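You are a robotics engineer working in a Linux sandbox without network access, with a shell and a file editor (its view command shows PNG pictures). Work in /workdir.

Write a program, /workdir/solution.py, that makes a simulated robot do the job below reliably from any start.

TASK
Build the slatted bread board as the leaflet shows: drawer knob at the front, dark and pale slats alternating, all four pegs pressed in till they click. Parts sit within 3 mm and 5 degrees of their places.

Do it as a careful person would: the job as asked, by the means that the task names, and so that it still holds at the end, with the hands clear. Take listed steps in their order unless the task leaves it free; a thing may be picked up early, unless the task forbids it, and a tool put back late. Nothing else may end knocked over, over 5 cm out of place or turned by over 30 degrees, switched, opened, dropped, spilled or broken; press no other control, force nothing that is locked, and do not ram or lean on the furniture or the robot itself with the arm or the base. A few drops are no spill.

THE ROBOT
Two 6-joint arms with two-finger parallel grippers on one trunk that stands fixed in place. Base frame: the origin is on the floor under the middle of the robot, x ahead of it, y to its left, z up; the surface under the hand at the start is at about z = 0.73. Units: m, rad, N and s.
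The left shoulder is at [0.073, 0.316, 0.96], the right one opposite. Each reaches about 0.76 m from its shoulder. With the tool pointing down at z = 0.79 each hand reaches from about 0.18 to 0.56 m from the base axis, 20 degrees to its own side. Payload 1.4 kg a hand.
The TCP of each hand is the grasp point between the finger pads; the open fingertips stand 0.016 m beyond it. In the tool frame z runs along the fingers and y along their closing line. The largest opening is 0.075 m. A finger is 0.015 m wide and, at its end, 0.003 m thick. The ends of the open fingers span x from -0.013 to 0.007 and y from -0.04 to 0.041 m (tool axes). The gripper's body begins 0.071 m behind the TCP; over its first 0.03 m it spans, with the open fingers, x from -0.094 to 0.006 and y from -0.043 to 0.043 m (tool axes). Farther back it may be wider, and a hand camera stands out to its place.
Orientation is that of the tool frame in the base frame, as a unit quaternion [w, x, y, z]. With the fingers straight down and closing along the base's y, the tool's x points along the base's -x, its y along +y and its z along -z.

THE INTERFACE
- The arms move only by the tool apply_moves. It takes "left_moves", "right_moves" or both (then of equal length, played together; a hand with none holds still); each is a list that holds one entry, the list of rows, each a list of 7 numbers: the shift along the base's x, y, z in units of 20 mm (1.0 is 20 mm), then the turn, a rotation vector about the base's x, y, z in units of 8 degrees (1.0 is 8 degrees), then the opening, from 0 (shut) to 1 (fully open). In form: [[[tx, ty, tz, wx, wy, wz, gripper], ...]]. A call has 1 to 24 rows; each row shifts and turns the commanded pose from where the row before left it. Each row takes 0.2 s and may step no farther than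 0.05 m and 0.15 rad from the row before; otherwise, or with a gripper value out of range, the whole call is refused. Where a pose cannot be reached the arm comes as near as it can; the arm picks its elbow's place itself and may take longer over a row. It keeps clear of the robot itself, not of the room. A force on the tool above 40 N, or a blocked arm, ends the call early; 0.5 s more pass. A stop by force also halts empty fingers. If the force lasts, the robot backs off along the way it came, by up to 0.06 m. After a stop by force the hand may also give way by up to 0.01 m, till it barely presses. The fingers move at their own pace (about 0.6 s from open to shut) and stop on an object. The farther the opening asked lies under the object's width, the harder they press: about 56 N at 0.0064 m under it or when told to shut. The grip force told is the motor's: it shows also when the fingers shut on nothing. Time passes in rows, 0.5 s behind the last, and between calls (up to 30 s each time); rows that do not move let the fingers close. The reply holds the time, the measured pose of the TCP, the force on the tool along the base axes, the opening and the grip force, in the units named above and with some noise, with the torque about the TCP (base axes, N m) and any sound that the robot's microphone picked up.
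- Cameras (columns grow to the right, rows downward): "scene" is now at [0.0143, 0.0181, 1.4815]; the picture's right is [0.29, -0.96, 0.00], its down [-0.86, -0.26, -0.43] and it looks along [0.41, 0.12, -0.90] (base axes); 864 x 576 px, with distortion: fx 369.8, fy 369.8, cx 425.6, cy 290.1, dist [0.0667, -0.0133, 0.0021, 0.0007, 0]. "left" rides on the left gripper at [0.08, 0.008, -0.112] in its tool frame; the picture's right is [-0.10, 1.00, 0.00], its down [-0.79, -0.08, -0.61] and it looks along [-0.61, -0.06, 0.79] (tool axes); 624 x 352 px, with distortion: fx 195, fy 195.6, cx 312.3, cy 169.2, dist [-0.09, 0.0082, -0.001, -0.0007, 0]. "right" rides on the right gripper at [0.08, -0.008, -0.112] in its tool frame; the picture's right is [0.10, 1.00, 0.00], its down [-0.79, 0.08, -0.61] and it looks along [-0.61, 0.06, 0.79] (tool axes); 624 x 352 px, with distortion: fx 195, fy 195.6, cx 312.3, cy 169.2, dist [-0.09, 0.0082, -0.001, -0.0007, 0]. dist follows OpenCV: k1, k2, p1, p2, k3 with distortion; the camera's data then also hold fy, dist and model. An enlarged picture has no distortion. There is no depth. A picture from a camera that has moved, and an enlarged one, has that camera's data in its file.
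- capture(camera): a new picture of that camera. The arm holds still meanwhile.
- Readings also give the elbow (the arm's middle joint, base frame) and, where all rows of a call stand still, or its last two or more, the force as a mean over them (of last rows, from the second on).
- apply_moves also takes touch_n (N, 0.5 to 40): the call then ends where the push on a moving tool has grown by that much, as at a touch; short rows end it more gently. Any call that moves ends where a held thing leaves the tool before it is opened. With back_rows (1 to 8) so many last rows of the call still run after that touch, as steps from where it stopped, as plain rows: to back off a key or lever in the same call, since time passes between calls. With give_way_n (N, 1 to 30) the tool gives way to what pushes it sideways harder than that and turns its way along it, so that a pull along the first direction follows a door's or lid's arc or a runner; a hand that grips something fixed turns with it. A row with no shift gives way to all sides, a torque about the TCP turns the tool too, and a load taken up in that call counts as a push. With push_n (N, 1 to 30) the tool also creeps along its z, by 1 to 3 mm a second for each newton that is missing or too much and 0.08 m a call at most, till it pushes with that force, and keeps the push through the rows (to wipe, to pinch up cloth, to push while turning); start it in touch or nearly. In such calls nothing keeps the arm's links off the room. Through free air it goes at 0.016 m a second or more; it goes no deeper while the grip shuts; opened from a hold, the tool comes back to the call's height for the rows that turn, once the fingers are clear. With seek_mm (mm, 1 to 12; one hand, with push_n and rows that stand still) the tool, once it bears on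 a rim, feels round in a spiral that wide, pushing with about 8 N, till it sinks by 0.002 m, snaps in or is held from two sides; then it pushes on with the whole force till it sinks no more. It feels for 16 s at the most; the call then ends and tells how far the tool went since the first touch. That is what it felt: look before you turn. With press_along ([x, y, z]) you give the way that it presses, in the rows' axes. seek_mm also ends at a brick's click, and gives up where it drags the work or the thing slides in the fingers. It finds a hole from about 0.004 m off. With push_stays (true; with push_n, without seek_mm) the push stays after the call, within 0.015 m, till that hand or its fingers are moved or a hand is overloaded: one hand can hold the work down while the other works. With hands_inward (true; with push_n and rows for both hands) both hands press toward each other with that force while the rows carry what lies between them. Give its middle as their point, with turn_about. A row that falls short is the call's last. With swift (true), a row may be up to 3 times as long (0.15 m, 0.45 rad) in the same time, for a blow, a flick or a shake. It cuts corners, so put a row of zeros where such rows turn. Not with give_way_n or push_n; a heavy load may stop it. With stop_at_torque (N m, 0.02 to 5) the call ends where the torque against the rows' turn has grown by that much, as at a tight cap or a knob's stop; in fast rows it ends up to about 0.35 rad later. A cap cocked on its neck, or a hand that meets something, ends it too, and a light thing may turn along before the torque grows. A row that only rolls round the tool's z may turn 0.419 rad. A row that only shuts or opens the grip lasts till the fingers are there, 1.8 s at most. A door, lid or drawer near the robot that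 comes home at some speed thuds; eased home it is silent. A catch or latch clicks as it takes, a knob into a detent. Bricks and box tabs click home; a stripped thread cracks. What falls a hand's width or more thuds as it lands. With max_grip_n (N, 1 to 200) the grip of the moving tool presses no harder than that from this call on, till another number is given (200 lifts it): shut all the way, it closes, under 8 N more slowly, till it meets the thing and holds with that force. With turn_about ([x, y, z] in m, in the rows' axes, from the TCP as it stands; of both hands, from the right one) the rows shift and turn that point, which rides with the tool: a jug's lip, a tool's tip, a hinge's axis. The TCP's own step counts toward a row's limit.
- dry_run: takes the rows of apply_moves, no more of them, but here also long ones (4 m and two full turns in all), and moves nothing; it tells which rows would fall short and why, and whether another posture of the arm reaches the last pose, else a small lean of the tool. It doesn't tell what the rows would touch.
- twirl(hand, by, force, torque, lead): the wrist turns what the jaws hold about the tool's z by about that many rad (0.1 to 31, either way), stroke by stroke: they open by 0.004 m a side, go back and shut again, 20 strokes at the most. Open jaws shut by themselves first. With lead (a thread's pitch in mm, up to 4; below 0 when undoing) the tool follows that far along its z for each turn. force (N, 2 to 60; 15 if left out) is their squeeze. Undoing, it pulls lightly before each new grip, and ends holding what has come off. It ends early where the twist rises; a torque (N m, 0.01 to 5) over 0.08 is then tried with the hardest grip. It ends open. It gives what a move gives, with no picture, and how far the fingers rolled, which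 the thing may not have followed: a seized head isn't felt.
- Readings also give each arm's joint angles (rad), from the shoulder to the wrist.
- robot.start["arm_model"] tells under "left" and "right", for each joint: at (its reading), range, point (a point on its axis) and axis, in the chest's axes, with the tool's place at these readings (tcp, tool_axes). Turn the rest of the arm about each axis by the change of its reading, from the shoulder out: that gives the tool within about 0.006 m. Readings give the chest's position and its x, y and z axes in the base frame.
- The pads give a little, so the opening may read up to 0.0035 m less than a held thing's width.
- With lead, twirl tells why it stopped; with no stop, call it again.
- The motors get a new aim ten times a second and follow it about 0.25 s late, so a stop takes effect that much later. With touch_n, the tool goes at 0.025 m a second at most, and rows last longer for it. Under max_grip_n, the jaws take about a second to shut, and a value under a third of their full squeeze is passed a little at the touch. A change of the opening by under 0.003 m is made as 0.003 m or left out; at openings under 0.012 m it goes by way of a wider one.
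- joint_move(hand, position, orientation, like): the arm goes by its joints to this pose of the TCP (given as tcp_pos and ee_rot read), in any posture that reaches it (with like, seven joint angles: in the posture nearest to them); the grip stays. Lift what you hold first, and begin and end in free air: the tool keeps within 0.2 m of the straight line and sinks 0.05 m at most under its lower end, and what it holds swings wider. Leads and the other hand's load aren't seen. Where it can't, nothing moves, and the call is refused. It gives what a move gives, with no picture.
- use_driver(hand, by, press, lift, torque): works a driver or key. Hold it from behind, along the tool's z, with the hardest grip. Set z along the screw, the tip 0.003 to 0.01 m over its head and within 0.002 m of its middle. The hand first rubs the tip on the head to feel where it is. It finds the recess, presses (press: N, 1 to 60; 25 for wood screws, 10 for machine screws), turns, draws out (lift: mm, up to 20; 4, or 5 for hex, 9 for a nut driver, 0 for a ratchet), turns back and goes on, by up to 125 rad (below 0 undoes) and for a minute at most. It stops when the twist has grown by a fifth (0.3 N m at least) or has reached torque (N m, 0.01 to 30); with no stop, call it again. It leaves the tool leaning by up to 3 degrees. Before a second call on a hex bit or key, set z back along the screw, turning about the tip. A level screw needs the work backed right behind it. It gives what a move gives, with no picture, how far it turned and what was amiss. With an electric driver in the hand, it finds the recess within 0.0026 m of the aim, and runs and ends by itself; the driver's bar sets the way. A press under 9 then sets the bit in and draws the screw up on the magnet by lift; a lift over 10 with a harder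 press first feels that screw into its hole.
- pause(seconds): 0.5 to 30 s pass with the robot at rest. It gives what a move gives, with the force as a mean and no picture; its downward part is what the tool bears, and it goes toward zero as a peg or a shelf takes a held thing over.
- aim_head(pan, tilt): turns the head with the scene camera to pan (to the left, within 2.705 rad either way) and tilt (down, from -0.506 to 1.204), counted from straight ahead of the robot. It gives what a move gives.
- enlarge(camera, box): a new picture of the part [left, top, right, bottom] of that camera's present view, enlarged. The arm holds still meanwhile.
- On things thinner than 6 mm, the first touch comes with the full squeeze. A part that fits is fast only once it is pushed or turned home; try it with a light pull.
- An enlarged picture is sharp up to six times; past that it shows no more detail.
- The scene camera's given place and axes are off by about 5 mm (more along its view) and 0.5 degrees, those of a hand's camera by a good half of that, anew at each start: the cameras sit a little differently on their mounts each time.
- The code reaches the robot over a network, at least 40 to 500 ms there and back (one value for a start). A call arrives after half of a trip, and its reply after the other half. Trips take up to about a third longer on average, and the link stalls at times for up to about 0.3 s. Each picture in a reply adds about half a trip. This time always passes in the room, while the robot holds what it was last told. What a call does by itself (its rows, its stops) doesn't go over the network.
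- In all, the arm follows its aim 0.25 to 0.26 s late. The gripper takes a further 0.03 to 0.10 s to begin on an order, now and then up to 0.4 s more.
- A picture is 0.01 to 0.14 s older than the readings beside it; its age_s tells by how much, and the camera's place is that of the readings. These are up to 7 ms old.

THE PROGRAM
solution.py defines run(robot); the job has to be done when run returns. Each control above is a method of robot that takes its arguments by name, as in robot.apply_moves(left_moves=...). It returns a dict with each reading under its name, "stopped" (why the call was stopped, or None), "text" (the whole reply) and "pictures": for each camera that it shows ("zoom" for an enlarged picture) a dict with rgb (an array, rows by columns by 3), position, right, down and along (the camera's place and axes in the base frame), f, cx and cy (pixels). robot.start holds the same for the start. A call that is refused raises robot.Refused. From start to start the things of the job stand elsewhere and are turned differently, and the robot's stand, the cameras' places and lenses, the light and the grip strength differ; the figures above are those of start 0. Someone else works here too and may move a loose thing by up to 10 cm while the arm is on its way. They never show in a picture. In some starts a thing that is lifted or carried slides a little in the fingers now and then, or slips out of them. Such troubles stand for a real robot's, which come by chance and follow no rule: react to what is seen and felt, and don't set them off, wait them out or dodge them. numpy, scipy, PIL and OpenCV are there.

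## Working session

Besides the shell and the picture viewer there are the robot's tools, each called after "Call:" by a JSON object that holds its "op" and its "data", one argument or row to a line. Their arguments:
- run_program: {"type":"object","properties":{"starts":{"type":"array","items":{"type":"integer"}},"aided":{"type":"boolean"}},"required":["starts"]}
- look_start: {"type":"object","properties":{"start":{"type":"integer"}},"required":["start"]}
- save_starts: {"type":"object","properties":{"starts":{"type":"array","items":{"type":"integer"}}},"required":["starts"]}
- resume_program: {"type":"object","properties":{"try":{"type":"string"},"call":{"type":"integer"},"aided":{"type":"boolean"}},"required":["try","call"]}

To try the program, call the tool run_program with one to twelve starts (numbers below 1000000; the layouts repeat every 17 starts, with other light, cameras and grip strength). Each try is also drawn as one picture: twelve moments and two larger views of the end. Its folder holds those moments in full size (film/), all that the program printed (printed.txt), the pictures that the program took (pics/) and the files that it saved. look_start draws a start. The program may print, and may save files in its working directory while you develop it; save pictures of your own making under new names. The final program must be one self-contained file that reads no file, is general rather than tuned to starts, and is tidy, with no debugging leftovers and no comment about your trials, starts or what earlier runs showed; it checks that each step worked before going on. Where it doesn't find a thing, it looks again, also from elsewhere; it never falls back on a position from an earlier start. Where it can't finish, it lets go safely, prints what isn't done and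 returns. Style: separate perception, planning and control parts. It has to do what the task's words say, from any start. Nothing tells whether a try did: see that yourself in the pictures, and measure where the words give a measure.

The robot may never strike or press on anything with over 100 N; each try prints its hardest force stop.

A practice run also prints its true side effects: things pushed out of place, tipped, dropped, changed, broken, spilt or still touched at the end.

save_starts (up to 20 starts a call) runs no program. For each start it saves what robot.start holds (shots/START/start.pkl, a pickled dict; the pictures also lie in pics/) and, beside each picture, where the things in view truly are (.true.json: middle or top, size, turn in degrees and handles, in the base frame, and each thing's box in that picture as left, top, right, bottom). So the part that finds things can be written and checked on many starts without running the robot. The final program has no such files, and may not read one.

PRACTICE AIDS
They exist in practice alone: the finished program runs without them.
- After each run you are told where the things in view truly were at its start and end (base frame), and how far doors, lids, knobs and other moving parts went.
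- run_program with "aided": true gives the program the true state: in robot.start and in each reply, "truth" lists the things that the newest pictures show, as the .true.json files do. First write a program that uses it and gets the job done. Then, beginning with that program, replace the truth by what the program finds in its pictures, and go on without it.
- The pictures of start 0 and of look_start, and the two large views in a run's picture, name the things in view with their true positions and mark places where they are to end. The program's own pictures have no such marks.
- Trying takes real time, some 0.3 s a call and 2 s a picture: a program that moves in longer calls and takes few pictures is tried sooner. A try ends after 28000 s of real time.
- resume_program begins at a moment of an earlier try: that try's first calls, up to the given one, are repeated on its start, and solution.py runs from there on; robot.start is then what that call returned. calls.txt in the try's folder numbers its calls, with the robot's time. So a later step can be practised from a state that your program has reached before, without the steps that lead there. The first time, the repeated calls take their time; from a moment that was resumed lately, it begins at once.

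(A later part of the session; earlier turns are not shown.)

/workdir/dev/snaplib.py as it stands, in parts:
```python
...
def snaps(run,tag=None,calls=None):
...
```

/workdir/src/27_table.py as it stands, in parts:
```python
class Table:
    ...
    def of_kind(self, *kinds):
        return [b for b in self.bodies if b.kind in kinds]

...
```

View /workdir/tmp/a.png

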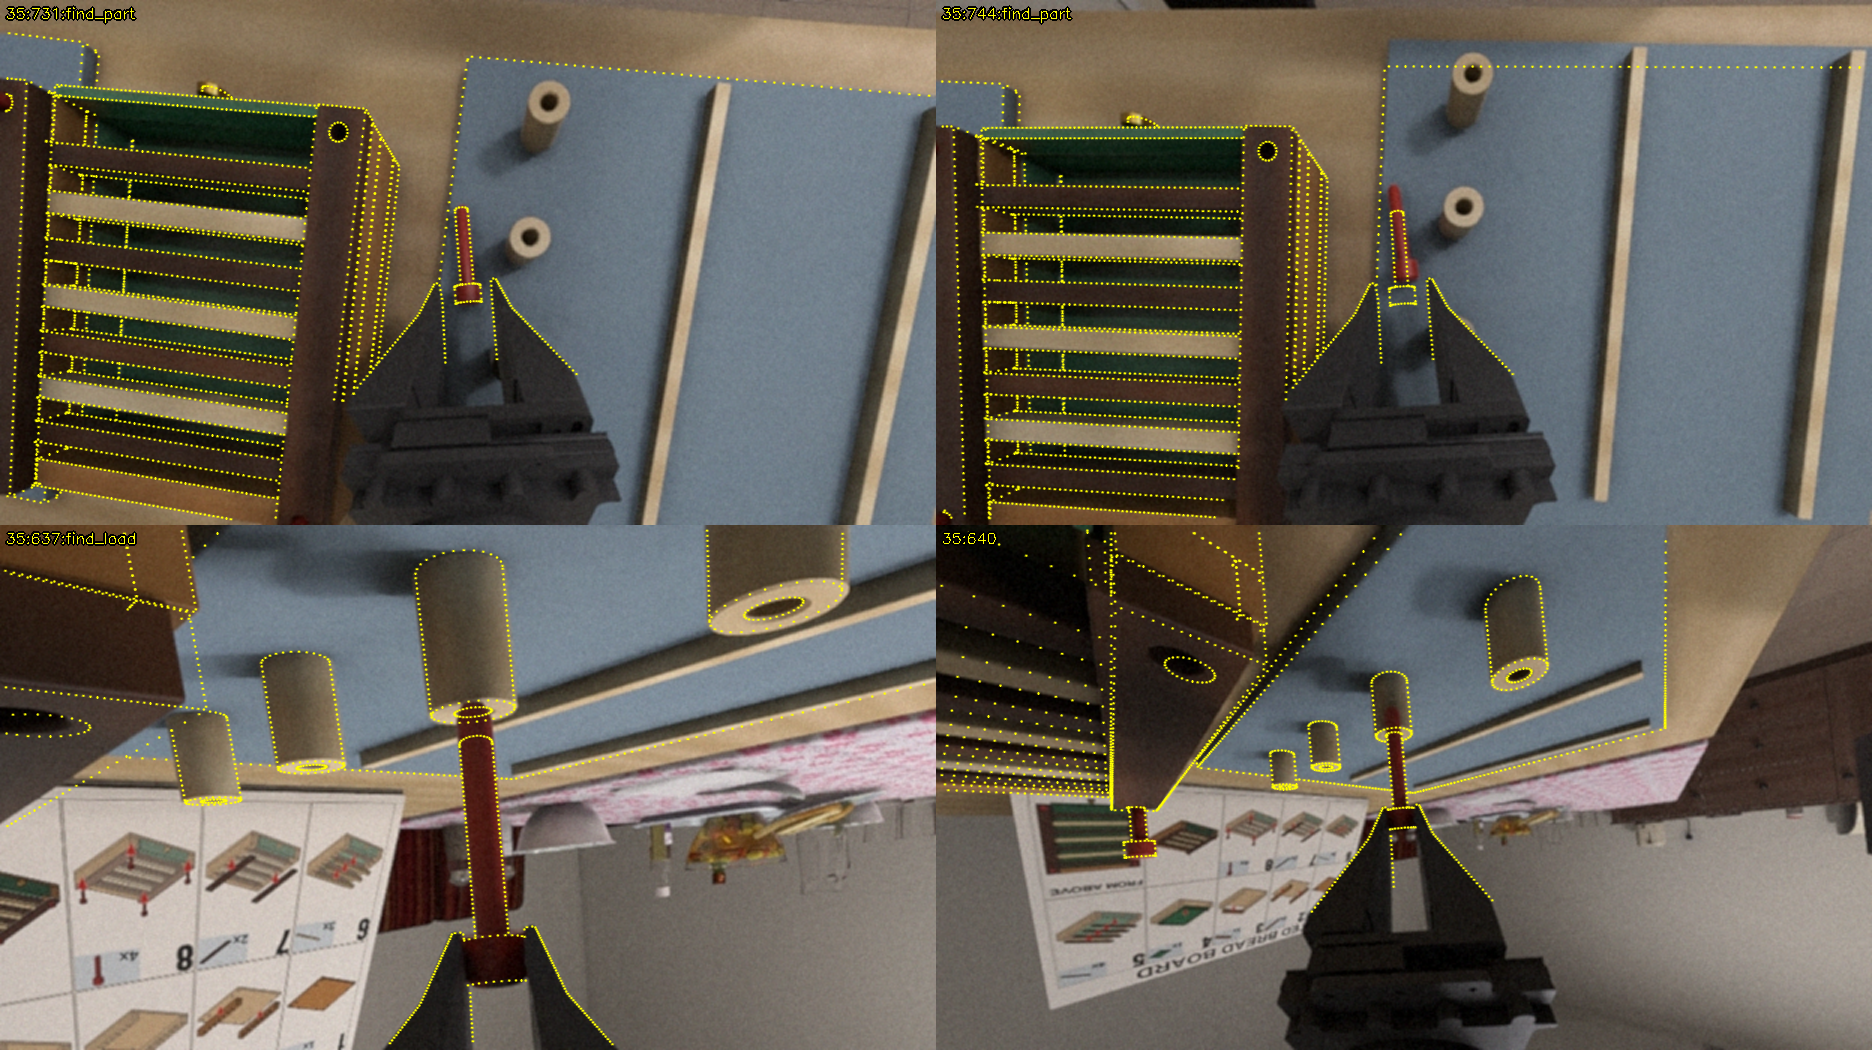

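```bash
cd /workdir/dev && cat ../src/25_find.py ../src/27_table.py; grep -h "holder" ../runs/012_start35/notes.txt | tail -5
```

```text
# ---------------------------------------------------------------------------
# Perception: finding the parts in the scene camera's pictures
# ---------------------------------------------------------------------------

def hues(rgb):
    """Log brightness, red against blue, and green against both."""
    log = np.log(np.asarray(rgb, np.float32) + 8)
    r, g, b = log[..., 0], log[..., 1], log[..., 2]
    return np.stack([(r + g + b) / 3, r - b, g - (r + b) / 2], -1)


def ramp(x, low, high):
    return np.clip((x - low) / (high - low), 0, 1)


def likeness(colour, hue):
    """How like a material each pixel is; hue is taken relative to the mats' hue."""
    light, red, green = np.moveaxis(hue, -1, 0)
    plain = ramp(np.abs(green - 0.03), 0.17, 0.09)
    return {
        "mat": lambda: ramp(red, 0.25, 0.12) * ramp(light, -0.9, -0.55) * plain,
        "wood": lambda: ramp(red, 0.7, 0.88) * ramp(light, -0.9, -0.3) * plain,
        "pale": lambda: ramp(np.abs(red - 0.42), 0.22, 0.1) * ramp(light, 0.05, 0.45) * plain,
        "dark": lambda: (ramp(red, 0.28, 0.42) * ramp(light, -0.05, -0.25)
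                         * ramp(np.abs(green + 0.1), 0.15, 0.07)),
        "green": lambda: ramp(green, 0.12, 0.2),
        "red": lambda: ramp(green, -0.2, -0.3) * ramp(red, 0.7, 0.95),
    }[colour]()


class PlanView:
    """Pictures of one camera, laid flat onto level planes over the table."""

    CELL = 2 * MM

    def __init__(self, views, low, high):
        self.views, self.low = views, np.array(low, float)
        self.eye = views[0].frame.T[:3, 3]
        xs, ys = (np.arange(a, b, self.CELL) for a, b in zip(low, high))
        self.xy = np.stack(np.meshgrid(xs, ys, indexing="ij"), -1)
        hue = self.hue(TABLE_Z)
        lit = hue[hue[..., 0] > 4.3]
        self.mat_hue = np.median(lit[lit[:, 1] < np.percentile(lit[:, 1], 3) + 0.1], axis=0)

    def hue(self, z):
        points = np.dstack([self.xy, np.full(self.xy.shape[:2], z)])
        rgb = np.zeros(points.shape, np.float32)
        for view in self.views:
            rgb = np.where(view.shows(points, 0)[..., None], view.sample(view.project(points)[0]), rgb)
        return hues(rgb)

    def map(self, colour, z, known):
        """Likeness to a colour on the plane at z, without what the known bodies explain."""
        mask = np.zeros(self.xy.shape[:2], np.uint8)
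        for body in known:
            for corners in body.shape.pieces:
                rays = carry(body.T, corners) - self.eye
                flat = self.eye[:2] + rays[:, :2] * (z - self.eye[2]) / np.minimum(rays[:, 2:], -0.05)
                cells = np.rint((flat - self.low) / self.CELL).astype(np.int32)[:, ::-1]
                cv2.fillConvexPoly(mask, cv2.convexHull(cells.copy()), 1)
        free = cv2.dilate(mask, np.ones((3, 3))) == 0
        return (likeness(colour, self.hue(z) - self.mat_hue) * free).astype(np.float32)

    def matches(self, picture, inside, size, yaws, count):
        """The best places (x, y, yaw) of a figure; inside(x, y, margin) draws it in mm."""
        steps = np.arange(-size, size + 1, self.CELL / MM)
        x, y = np.meshgrid(steps, steps, indexing="ij")
        best, best_yaw = np.full(picture.shape, -1.0), np.zeros(picture.shape)
        for yaw in yaws:
            u, v = x * np.cos(yaw) + y * np.sin(yaw), y * np.cos(yaw) - x * np.sin(yaw)
            core, rim = inside(u, v, 0), inside(u, v, 9) & ~inside(u, v, 2)
            kernel = (core / core.sum() - 0.8 * rim / rim.sum()).astype(np.float32)
            score = cv2.filter2D(picture, -1, kernel, borderType=cv2.BORDER_CONSTANT)
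            best_yaw[score > best] = yaw
            best = np.maximum(best, score)
        found = []
        for _ in range(count):
            cell = np.unravel_index(best.argmax(), best.shape)
            if best[cell] < 0.15:
                break
            middle, yaw = self.xy[cell], best_yaw[cell]
            found.append((*middle, yaw))
            dx, dy = np.moveaxis((self.xy - middle) / MM, -1, 0)
            best[inside(dx * np.cos(yaw) + dy * np.sin(yaw),
                        dy * np.cos(yaw) - dx * np.sin(yaw), 3)] = -1
        return found


def rectangle(half_x, half_y, middle_y=0):
    return lambda x, y, m: (np.abs(x) <= half_x + m) & (np.abs(y - middle_y) <= half_y + m)


def disc(radius):
    return lambda x, y, m: np.hypot(x, y) <= radius + m


def peg_figure(x, y, margin):
    """A lying peg, seen about its middle, with the head toward +y."""
    return rectangle(4, 31)(x, y, margin) | rectangle(8, 6, 25)(x, y, margin)


def lying_peg(x, y, z, yaw):
    """The pose of a peg that lies on its head's rim and its tip, given its middle."""
    return (flat_pose(x, y, z + 6.3 * MM, yaw) @ turn(x=-85.3 * DEG)
            @ pose((0, 0, -PEG_LENGTH / 2 * MM)))


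Figure = namedtuple("Figure", "colour inside middle height yaws quarters")
ANY_YAW = range(0, 180, 3)
FIGURES = {
    "mat": Figure("mat", rectangle(165, 160), 0, MAT_HEIGHT, range(-30, 31, 3), (0,)),
    "base": Figure("wood", rectangle(100, 110), 0, BASE_TOP, ANY_YAW, (0, 1, 2, 3)),
    "drawer": Figure("green", rectangle(74, 103), -11, 16, ANY_YAW, (0, 2)),
    "rail": Figure("wood", rectangle(12, 110), 0, 28, ANY_YAW, (0, 2)),
    "back": Figure("wood", rectangle(8, 75), 0, 26, ANY_YAW, (0,)),
    "keeper": Figure("dark", rectangle(12, 110), 0, 7, ANY_YAW, (0,)),
    "dark": Figure("dark", rectangle(6, 94), 0, 9, ANY_YAW, (0,)),
    "pale": Figure("pale", rectangle(6, 94), 0, 12, ANY_YAW, (0,)),
    "full holder": Figure("red", disc(9), 0, 54, (0,), (0,)),
    "holder": Figure("pale", disc(10), 0, 28, (0,), (0,)),
    "peg": Figure("red", peg_figure, 0, 6, range(0, 360, 10), (0, 2)),
}
KIT = {"base": 1, "drawer": 1, "rail": 2, "back": 1, "keeper": 2, "dark": 4, "pale": 3, "peg": 4}
TIPPED = {"rail": (0, 90, -90), "back": (0, 90)}
RACKED, RACK_Z = ("keeper", "dark", "pale"), TABLE_Z + 16 * MM


def on_rack(body):
    return body.kind in RACKED and abs(body.T[2, 3] - RACK_Z) < 2 * MM


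def leeway(body, shift, angle):
    """The spread of a body's pose if it may only slide and turn on what it rests on."""
    if body.kind == "peg" and abs(body.T[2, 2]) < 0.5:
        return spread((shift, 0.2, shift), (0.3, 3 * angle, 0.01))
    if body.kind in ROUND:
        angle = 0.01
    upward = np.abs(body.T[2, :3]) > 0.7
    return spread(np.where(upward, 0.05, shift), np.where(upward, angle, 0.02))


def footprint_has(body, xy, margin=0.0):
    low, high = body.shape.bounds
    local = (np.asarray(xy)[..., :2] - body.T[:2, 3]) @ body.T[:2, :2]
    return ((local > low[:2] - margin) & (local < high[:2] + margin)).all(-1)


def ground_z(bodies, xy):
    """The height of the table, mat or base at a place."""
    tops = [b.corners[:8, 2].max() for b in bodies
            if b.kind in ("mat", "base") and footprint_has(b, xy)]
    return max(tops + [TABLE_Z])


def heights(bodies, xy):
    """The height of the highest thing at each of some places."""
    above = np.r_[xy.mean(0), TABLE_Z + 50]
    rays = np.c_[xy, np.full(len(xy), TABLE_Z)] - above
    return above[2] + cast(above, rays, bodies)[0] * rays[:, 2]


def resting(bodies, kind, x, y, yaw, roll=0.0):
    """The pose in which a part, rolled about its length, comes to lie on what is there."""
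    corners = carry(turn(y=roll), SHAPES[kind].corners)
    low, high = corners.min(0), corners.max(0)
    across, along = np.meshgrid(np.linspace(-0.45, 0.45, 3) * (high - low)[0],
                                np.linspace(-0.49, 0.49, 61) * (high - low)[1])
    xy = np.c_[across.ravel(), along.ravel()] @ rotation(UP * yaw)[:2, :2].T + (x, y)
    under = heights(bodies, xy).reshape(along.shape).max(1)
    slopes = np.linspace(-0.4, 0.4, 161)
    levels = (under - slopes[:, None] * along[:, 0]).max(1)
    k = np.argmin(levels + 1e-3 * np.abs(slopes))
    return (flat_pose(x, y, levels[k], yaw) @ turn(x=np.arctan(slopes[k]))
            @ pose((-(low[0] + high[0]) / 2, -(low[1] + high[1]) / 2, -low[2])) @ turn(y=roll))


class Finder:
    """Proposes poses from colour and keeps those that the edges bear out."""

    def __init__(self, plan, bodies, racks=(), decoys=()):
        self.plan, self.bodies, self.racks, self.decoys = plan, bodies, list(racks), list(decoys)

    def find(self, kind, count, least=0.55):
        """Adds up to count more bodies of a kind; gives the new ones."""
        if count <= 0:
            return []
        figure = FIGURES[kind]
        explained = [b for b in self.bodies if b.kind not in ("mat", "robot")
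                     and (b.kind != "base" or figure.colour == "wood")]
        explained += self.decoys + self.racks * (figure.colour == "pale")
        plane = TABLE_Z + (figure.height + (0 if kind in ("mat", "base") else MAT_HEIGHT)) * MM
        picture = self.plan.map(figure.colour, plane, explained)
        size = int(np.linalg.norm(np.ptp(SHAPES[kind].corners, axis=0)) / MM / 4) * 2 + 14
        yaws, found = np.array(figure.yaws) * DEG, []
        for x, y, yaw in self.plan.matches(picture, figure.inside, size, yaws, 2 * count + 3):
            found += self.try_poses(kind, self.guesses(kind, plane, x, y, yaw), least)
            if len(found) == count:
                break
        return found

    def find_near(self, lost, least=0.6):
        """Looks round the place where a part was last known to be."""
        kind, (x, y, _), yaw = lost.kind, lost.centre, yaw_of(lost.T)
        if kind == "peg":
            return []
        under = self.bodies + self.racks
        for step in (0, 1):
            poses = []
            for across, along, swing in itertools.product(range(-step, step + 1), repeat=3):
                xy = (x, y) + rotation(UP * yaw)[:2, :2] @ (across * 16 * MM, along * 16 * MM)
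                poses += [resting(under, kind, *xy, yaw + swing * 8 * DEG, roll * DEG)
                          for roll in TIPPED.get(kind, (0,))]
            found = self.try_poses(kind, poses + [lost.T], least + 0.12 * (1 - step))
            if found:
                return found
        return []

    def try_poses(self, kind, poses, least):
        """Adds a body at the pose that is borne out best, if that is good enough."""
        trials = [Body(kind, T) for T in poses]
        if not trials:
            return []
        shares = [self.settle(body) for body in trials]
        best = np.argmax([s + 0.1 * on_rack(b) - 0.25 * (s > 0.3 and self.unsound(b))
                          for s, b in zip(shares, trials)])
        body, share = trials[best], shares[best]
        if 0.3 < share < 0.8 and kind in KIT and kind != "base":
            share = self.try_tilted(body, share)
        if share < least or self.clashes(body, self.decoys):
            return []
        self.bodies.append(body)
        return [body]

    def on_base(self, xy):
        return any(b.kind == "base" and footprint_has(b, xy, 10 * MM) for b in self.bodies)

    def guesses(self, kind, plane, x, y, yaw):
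        figure, eye = FIGURES[kind], self.plan.eye
        levels = [TABLE_Z if kind in ("mat", "base") else ground_z(self.bodies, (x, y))]
        if kind in RACKED and abs(levels[0] - TABLE_Z - MAT_HEIGHT * MM) < MM:
            levels.append(RACK_Z)
        if kind == "peg":
            levels += [TABLE_Z + z * MM for z in (RAIL_TOP, KEEPER_TOP) if self.on_base((x, y))]
        elif kind in ROUND and self.on_base((x, y)):
            return
        for z, quarter in itertools.product(levels, figure.quarters):
            xy = eye[:2] + ((x, y) - eye[:2]) * (z + figure.height * MM - eye[2]) / (plane - eye[2])
            heading = yaw + quarter * np.pi / 2
            yield (lying_peg(*xy, z, heading) if kind == "peg"
                   else flat_pose(*xy, z, heading) @ pose((0, -figure.middle * MM, 0)))
        if kind in TIPPED or kind == "drawer" or (kind in RACKED and self.racks):
            for quarter, roll in itertools.product(figure.quarters, TIPPED.get(kind, (0,)) if self.racks else (0,)):
                xy = x, y
                for _ in range(3):
                    T = resting(self.bodies + self.racks, kind, *xy, yaw + quarter * np.pi / 2, roll * DEG)
                    z = T[2, 3] + figure.height * MM
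                    xy = eye[:2] + ((x, y) - eye[:2]) * (z - eye[2]) / (plane - eye[2])
                yield T

    def fit(self, body, freedom):
        return Fit(self.plan.views, self.bodies + [body], {body: freedom}, [body])

    def settle(self, body):
        """Fits a body from a rough pose; gives the share of its edges that is borne out."""
        fit = self.fit(body, leeway(body, 5, 2)).search(14 * MM, 600)
        share, count = fit.refine(5 * MM, 3 * MM, 1.9 * MM).support()
        return share if count > 15 else 0.0

    def unsound(self, body):
        """Whether a part would hover over, or reach into, what is under it."""
        if body.kind not in KIT or body.kind in ("base", "peg") or (on_rack(body) and not self.racks):
            return False
        T, under = body.T, [b for b in self.bodies + self.racks if b is not body]
        poses = (resting(under, body.kind, *body.centre[:2] + aside, np.arctan2(-T[0, 1], T[1, 1]),
                         np.arctan2(-T[2, 0], T[2, 2]))
                 for aside in np.array([(0, 0), (4, 4), (4, -4), (-4, 4), (-4, -4)]) * MM)
        return all(np.abs(body.corners - carry(P, body.shape.corners))[:, 2].max() > 4 * MM for P in poses)

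    def try_tilted(self, body, share):
        """A part may rest with one end on something."""
        fit = self.fit(body, spread(4, (2.5, 2.5, 0.01) if body.kind == "peg" else (2.5, 1.5, 2)))
        tilted = fit.refine(6 * MM, 4 * MM, 3 * MM, 1.9 * MM).support()[0]
        if tilted < share + (0.25 if self.unsound(body) else 0.12):
            fit.undo()
            return share
        return tilted

    def clashes(self, body, more=()):
        """Whether a body's axis runs inside another one, so that it is a double."""
        low, high = body.shape.bounds
        along = np.eye(3)[np.argmax(high - low)] * (high - low).max()
        axis = carry(body.T, (low + high) / 2 + np.linspace(-0.4, 0.4, 9)[:, None] * along)
        for other in [*self.bodies, *self.racks, *more]:
            if other.kind not in ("mat", "base", "robot", "drawer") or other.kind == body.kind:
                local = carry(inverse(other.T), axis)[:, None]
                blocks = other.shape.blocks if other.kind == "rack" else np.array([other.shape.bounds])
                if ((local > blocks[:, 0]) & (local < blocks[:, 1])).all(2).any(1).sum() > 4:
                    return True
        return False

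    def lacks(self, kind):
        """How many of a kind are still to be found; each peg has a holder."""
        return KIT.get(kind, KIT["peg"]) - sum(b.kind == kind for b in self.bodies)

    def restore(self, body):
        if not self.clashes(body):
            self.bodies.append(body)

    def find_kit(self):
        """Looks for every part that isn't known."""
        for kind in list(KIT)[1:-1]:
            self.find(kind, self.lacks(kind))
        if self.lacks("peg"):
            self.bodies[:] = [b for b in self.bodies if b.kind != "holder" or self.has_peg(b)]
            for full in self.find("full holder", self.lacks("peg"), 0.6):
                self.bodies.remove(full)
                self.bodies += [Body("holder", full.T), Body("peg", full.T)]
            self.find("holder", self.lacks("holder"))
            self.find("peg", self.lacks("peg"))

    def has_peg(self, holder):
        return any(b.kind == "peg" and np.linalg.norm(b.T[:3, 3] - holder.T[:3, 3]) < 5 * MM
                   for b in self.bodies)


class Table:
    """What is known to be on the table."""

    CELL = 4 * MM

    def __init__(self):
        self.bodies, self.racks, self.lost, self.base = [], [], [], None
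        self.area = np.array([0.12, -0.75]), np.array([0.8, 0.8])
        self.fence = -0.45, 1.0, 0.7  # to the right, to the left and ahead

    def of_kind(self, *kinds):
        return [b for b in self.bodies if b.kind in kinds]

    def loose(self, *kinds):
        return [b for b in self.of_kind(*kinds) if b.parent is None]

    def nearest(self, kind, point):
        return min(self.of_kind(kind), key=lambda b: np.linalg.norm(b.centre - point))

    def board(self):
        return [b for b in self.bodies if self.base in b.chain()]

    def obstacles(self):
        return self.bodies + self.racks

    def bound(self):
        """Keeps the work over the mats and the kit: a wall or the leaflet may stand beyond them."""
        mats = np.vstack([mat.corners for mat in self.of_kind("mat")])[:, :2]
        things = np.vstack([body.corners for body in self.bodies])[:, :2]
        self.area = mats.min(0) - (0.08, 0.1), mats.max(0) + (0.08, 0.1)
        low = np.minimum(mats.min(0) - 0.09, things.min(0) - 0.04)
        high = np.maximum(mats.max(0) + (0.1, 0.15), things.max(0) + 0.04)
        self.fence = min(low[1], -0.42), max(high[1], 0.6), high[0]

    def add_racks(self):
        """Slats and keeper strips lie across two bars each."""
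        for kinds in (("dark", "pale"), ("keeper",)):
            parts = [b for b in self.of_kind(*kinds) if on_rack(b)]
            if not parts:
                continue
            heading = np.median([(yaw_of(b.T) + np.pi / 2) % np.pi - np.pi / 2 for b in parts])
            across, along = (np.array([b.T[:2, 3] for b in parts]) @ rotation(UP * heading)[:2, :2]).T
            shape = Shape()
            for y in np.median(along) / MM + np.array([-60, 60]):
                shape.box((across.min() / MM - 24, across.max() / MM + 24), (y - 5, y + 5), (-8, 0), "pale")
            self.racks.append(Body("rack", flat_pose(0, 0, RACK_Z, heading), shape=shape))

    def cells(self, xy):
        low, high = self.area
        return tuple(np.moveaxis(np.rint((np.clip(xy, low, high) - low) / self.CELL).astype(int), -1, 0))

    def floor_plan(self, part):
        """The height of what a part could be put on, and where something else is in the way."""
        size = np.array(self.cells(self.area[1])) + 1
        levels, blocked = np.full(size, TABLE_Z, np.float32), np.ones(size, np.uint8)

        def draw(picture, points, value):
            outline = np.array(self.cells(points[:, :2]), np.int32).T[:, ::-1].copy()
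            cv2.fillConvexPoly(picture, cv2.convexHull(outline), float(value))

        mats = np.vstack([mat.corners for mat in self.of_kind("mat")])
        for shift in (-0.02, 0.0):
            draw(blocked, mats + (shift, 0, 0), 0)
        for body in self.obstacles():
            for k, piece in enumerate(body.shape.pieces if body is not part else ()):
                points = carry(body.T, piece)
                if body.kind in ("mat", "base") and k == 0:
                    draw(levels, points, points[:, 2].max())
                elif np.ptp(piece[:, 2]) > 1.2 * MM:
                    draw(blocked, points, 1)
        return levels, blocked > 0


621 858 seen holder 0.97 0.97 [-0.   0.5  0.   0.   0.   0. ]
625 861 seen holder 0.74 0.74 [-0.2 -0.1  0.   0.  -0.  -0. ]
634 872 seen holder 1.00 1.00 [ 0.2 -0.1  0.   0.   0.   0. ]
637 874 seen holder 0.68 0.67 [-0.3 -0.1  0.   0.   0.   0. ]
```

```bash
cd /workdir/dev && cat > t73.py <<'E'
from snaplib import *
for run in sys.argv[1:]:
    n=[];last=None
    for s in snaps(run,'move_for'):
        c=len(s.table.of_kind('holder'))
        if c!=last: n.append((s.k,c))
        last=c
    print(run,n)
E
for r in ../snaps/01[12]*.pkl; do python t73.py $(basename $r .pkl); done 2>&1 | tr '\n' ';'
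```

```text
011_start17 [(9, 4)];011_start18 [(9, 4)];011_start19 [(9, 4)];011_start21 [(9, 4)];011_start22 [(9, 4)];011_start23 [(9, 4)];011_start25 [(9, 4)];011_start27 [(9, 4)];011_start29 [(9, 4)];011_start30 [(9, 4)];011_start31 [(9, 4)];011_start33 [(9, 4)];012_start34 [(11, 4)];012_start35 [(11, 4), (727, 0)];012_start36 [(11, 4)];012_start37 [(11, 4)];012_start38 [(11, 4)];012_start39 [(11, 4)];012_start41 [(11, 4)];012_start43 [(11, 4), (552, 3)];012_start44 [(11, 4)];012_start45 [(11, 4)];012_start47 [(11, 4)];012_start50 [(11, 4)];
```

```bash
cd /workdir; wc -l src/*; cat src/00_head.py src/30_arm.py
```

```text
   105 src/00_head.py
   174 src/10_shapes.py
   343 src/20_fit.py
   325 src/25_find.py
    73 src/27_table.py
   124 src/30_arm.py
   378 src/40_plan.py
   146 src/50_control.py
   277 src/55_eyes.py
   461 src/60_skills.py
   255 src/70_job.py
  2661 total
"""Builds the slatted bread board with two arms.

Perception fits edge models of the kit to enlarged pictures, planning picks
reachable and collision-free grasps, control moves the soft arms in closed
loop, and the job at the end ties them together step by step.
"""
import itertools
from collections import namedtuple

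import cv2
import numpy as np
from scipy.ndimage import gaussian_filter1d
from scipy.spatial import ConvexHull

MM = 1e-3
DEG = np.pi / 180
TABLE_Z = 0.73
UP = np.array([0.0, 0.0, 1.0])


class Setback(Exception):
    """A step didn't go as planned."""


# ---------------------------------------------------------------------------
# Geometry
# ---------------------------------------------------------------------------

def rotation(vector):
    return cv2.Rodrigues(np.array(vector, float))[0]


def rotvec(R):
    return cv2.Rodrigues(np.ascontiguousarray(R[:3, :3]))[0].ravel()


def unit(v):
    v = np.asarray(v, float)
    return v / np.maximum(np.linalg.norm(v, axis=-1, keepdims=True), 1e-12)


def pose(position=(0, 0, 0), R=None):
    T = np.eye(4)
    T[:3, 3] = position
    if R is not None:
        T[:3, :3] = R[:3, :3]
    return T


def flat_pose(x, y, z, yaw=0.0):
    return pose((x, y, z), rotation((0, 0, yaw)))


def turn(x=0.0, y=0.0, z=0.0):
    return pose(R=rotation((x, y, z)))


def inverse(T):
    return pose(-T[:3, :3].T @ T[:3, 3], T[:3, :3].T)


def carry(T, points):
    return np.asarray(points, float) @ T[:3, :3].T + T[:3, 3]


def nudge(six):
    return pose(six[:3], rotation(six[3:]))


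def offset(A, B):
    """Shift and turn that lead from pose A to pose B, in A's axes."""
    D = inverse(A) @ B
    return np.r_[D[:3, 3], rotvec(D)]


def shifted(T, shift):
    return pose(shift) @ T


def yaw_of(T):
    return np.arctan2(T[1, 0] - T[0, 1], T[0, 0] + T[1, 1])


def angle_between(a, b):
    return np.arccos(np.clip(unit(a) @ unit(b), -1, 1))


def aligning(a, b):
    """The smallest rotation that takes direction a to direction b."""
    axis = np.cross(a, b)
    if np.linalg.norm(axis) < 1e-9:
        axis = np.cross(a, (0.6, 0.8, 0.1))
    return rotation(unit(axis) * angle_between(a, b))


def from_quaternion(q):
    w, v = q[0], np.array(q[1:], float)
    return rotation(unit(v) * 2 * np.arctan2(np.linalg.norm(v), w))


def spread(shift, angle):
    """Standard deviations of a pose: mm and degrees, one or three of each."""
    return np.r_[np.broadcast_to(shift, 3) * MM, np.broadcast_to(angle, 3) * DEG]


# ---------------------------------------------------------------------------
# The arms: kinematics, and what the readings miss
# ---------------------------------------------------------------------------

class Kinematics:
    """An arm of swing, three pitch joints, side tilt and roll, in its own joint angles."""

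    JOINTS = (0, 1, 3, 4, 5, 6)
    INWARD_SWING = 1.145  # rad; beyond it the arm would meet the trunk
    STIFFNESS = np.array([300.0, 450, 300, 12, 12, 10])  # N m/rad

    def __init__(self, model, chest):
        points = carry(chest, model["point"])[list(self.JOINTS)]
        axes = (np.array(model["axis"]) @ chest[:3, :3].T)[list(self.JOINTS)]
        tool = chest @ pose(model["tcp"], np.array(model["tool_axes"]).T)
        wrist = points[5] + axes[5] * ((points[4] - points[5]) @ axes[5])
        self.foot = np.r_[points[0, :2], points[1, 2]]
        self.links = np.linalg.norm(np.diff([self.foot, *points[1:4], wrist], axis=0), axis=1)
        self.wrist = carry(inverse(tool), wrist)
        q = self.joints(tool)
        own_axes = [UP] + [rotation(UP * q[0])[:, 1]] * 3
        own_axes += [rotation(UP * q[0]) @ rotation((0, q[1:4].sum(), 0))[:, 0], tool[:3, 2]]
        sign = np.sign((axes * own_axes).sum(1))
        travel = (np.array(model["range"]) - np.array(model["at"])[:, None])[list(self.JOINTS)]
        self.low, self.high = np.sort(q[:, None] + sign[:, None] * travel, axis=1).T
        if self.foot[1] > 0:
            self.low[0] = max(self.low[0], -self.INWARD_SWING)
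        else:
            self.high[0] = min(self.high[0], self.INWARD_SWING)

    def forward(self, q):
        T = pose(self.foot) @ turn(z=q[0]) @ pose((self.links[0], 0, 0))
        for angle, length in zip(q[1:4], self.links[1:]):
            T = T @ turn(y=angle) @ pose((0, 0, length))
        return T @ turn(x=q[4]) @ turn(z=q[5]) @ pose(-self.wrist)

    def joints(self, T):
        """Joint angles for any number of tool poses; out of reach, the elbow's is negative."""
        R = T[..., :3, :3]
        x, y, z = np.moveaxis(R @ self.wrist + T[..., :3, 3] - self.foot, -1, 0)
        swing = np.arctan2(y, x)
        c, s = np.cos(swing)[..., None], np.sin(swing)[..., None]
        out, side = c * R[..., 0, :] + s * R[..., 1, :], c * R[..., 1, :] - s * R[..., 0, :]
        pitch = np.arctan2(out[..., 2], R[..., 2, 2]) % (2 * np.pi)
        shoulder, upper, fore, hand = self.links
        r, z = np.hypot(x, y) - shoulder - hand * np.sin(pitch), z - hand * np.cos(pitch)
        cosine = (r * r + z * z - upper ** 2 - fore ** 2) / (2 * upper * fore)
        elbow = np.arccos(np.clip(cosine, -1, 1))
        lean = np.arctan2(r, z) - np.arctan2(fore * np.sin(elbow), upper + fore * np.cos(elbow))
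        return np.stack([swing, lean, elbow - np.maximum(cosine - 1, 0), pitch - lean - elbow,
                         -np.arcsin(np.clip(side[..., 2], -1, 1)),
                         np.arctan2(side[..., 0], side[..., 1])], -1)

    def levers(self, T, point):
        """How far a point of the tool sinks for a radian of each joint."""
        q = self.joints(T)
        heights = [carry(self.forward(q + 1e-4 * e), point)[2] for e in np.eye(6)]
        return (carry(self.forward(q), point)[2] - np.array(heights)) / 1e-4

    def pushing(self, T, point, force):
        """The pose to aim for, if a point of the tool is held up at pose T and is to push straight down."""
        q = self.joints(T)
        return self.forward(q + force * self.levers(T, point) / self.STIFFNESS) @ inverse(self.forward(q)) @ T


class Calibration:
    """A Kalman filter for the joints' offsets and the arm's place in the room.

    It turns the pose that the motors read into the true one and back.
    """

    PIVOT = pose((0.38, 0.0, 0.8))
    DRIFT = np.r_[np.full(6, 0.06 * DEG), spread(0.9, 0.12)]

    def __init__(self, kinematics):
        self.kinematics, self.state = kinematics, np.zeros(12)
        self.covariance = np.diag(np.r_[np.array([1, 1.2, 1, 3, 1.3, 3]) * DEG, spread(14, 0.6)] ** 2)
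        usual = pose(kinematics.foot * (1, 0.5, 0) + (0.3, 0, 0.82)) @ turn(y=np.pi)
        self.update(usual, usual, np.diag(spread(6, 100) ** 2))

    def stand(self, state):
        return self.PIVOT @ nudge(state[6:]) @ inverse(self.PIVOT)

    def true(self, reading, state=None):
        state = self.state if state is None else state
        q = self.kinematics.joints(reading)
        rest = inverse(self.kinematics.forward(q)) @ reading
        return self.stand(state) @ self.kinematics.forward(q + state[:6]) @ rest

    def reading(self, true):
        T = inverse(self.stand(self.state)) @ true
        q = self.kinematics.joints(T)
        return self.kinematics.forward(q - self.state[:6]) @ inverse(self.kinematics.forward(q)) @ T

    def room(self, true):
        """How far, in rad, true poses are from a joint stop, or a stretched or folded arm."""
        kinematics = self.kinematics
        q = kinematics.joints(inverse(self.stand(self.state)) @ true) - self.state[:6]
        to_stops = np.minimum(q - kinematics.low, kinematics.high - q).min(-1)
        to_stretched, to_folded = 0.3 * (q[..., 2] - 0.3), 2.74 - q[..., 2] - 0.25 * np.maximum(q[..., 3], 0)
        return np.minimum(to_stops, np.minimum(to_stretched, to_folded))

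    def slope(self, reading):
        T = self.true(reading)
        return np.array([offset(T, self.true(reading, self.state + 1e-3 * e)) / 1e-3
                         for e in np.eye(12)]).T

    def doubt(self, reading):
        H = self.slope(reading)
        return np.sqrt(np.diag(H @ self.covariance @ H.T))

    def drift(self, before, after):
        """The model holds less well the farther the arm has gone."""
        way = offset(before, after)
        amount = min(np.linalg.norm(way[:3]) / 0.2 + np.linalg.norm(way[3:]) / 1.0 + 0.05, 2.0)
        self.covariance = self.covariance + np.diag(self.DRIFT ** 2) * amount

    def update(self, reading, seen, covariance):
        H = self.slope(reading)
        gain = self.covariance @ H.T @ np.linalg.inv(H @ self.covariance @ H.T + covariance)
        self.state = self.state + gain @ offset(self.true(reading), seen)
        self.covariance = self.covariance - gain @ H @ self.covariance
```

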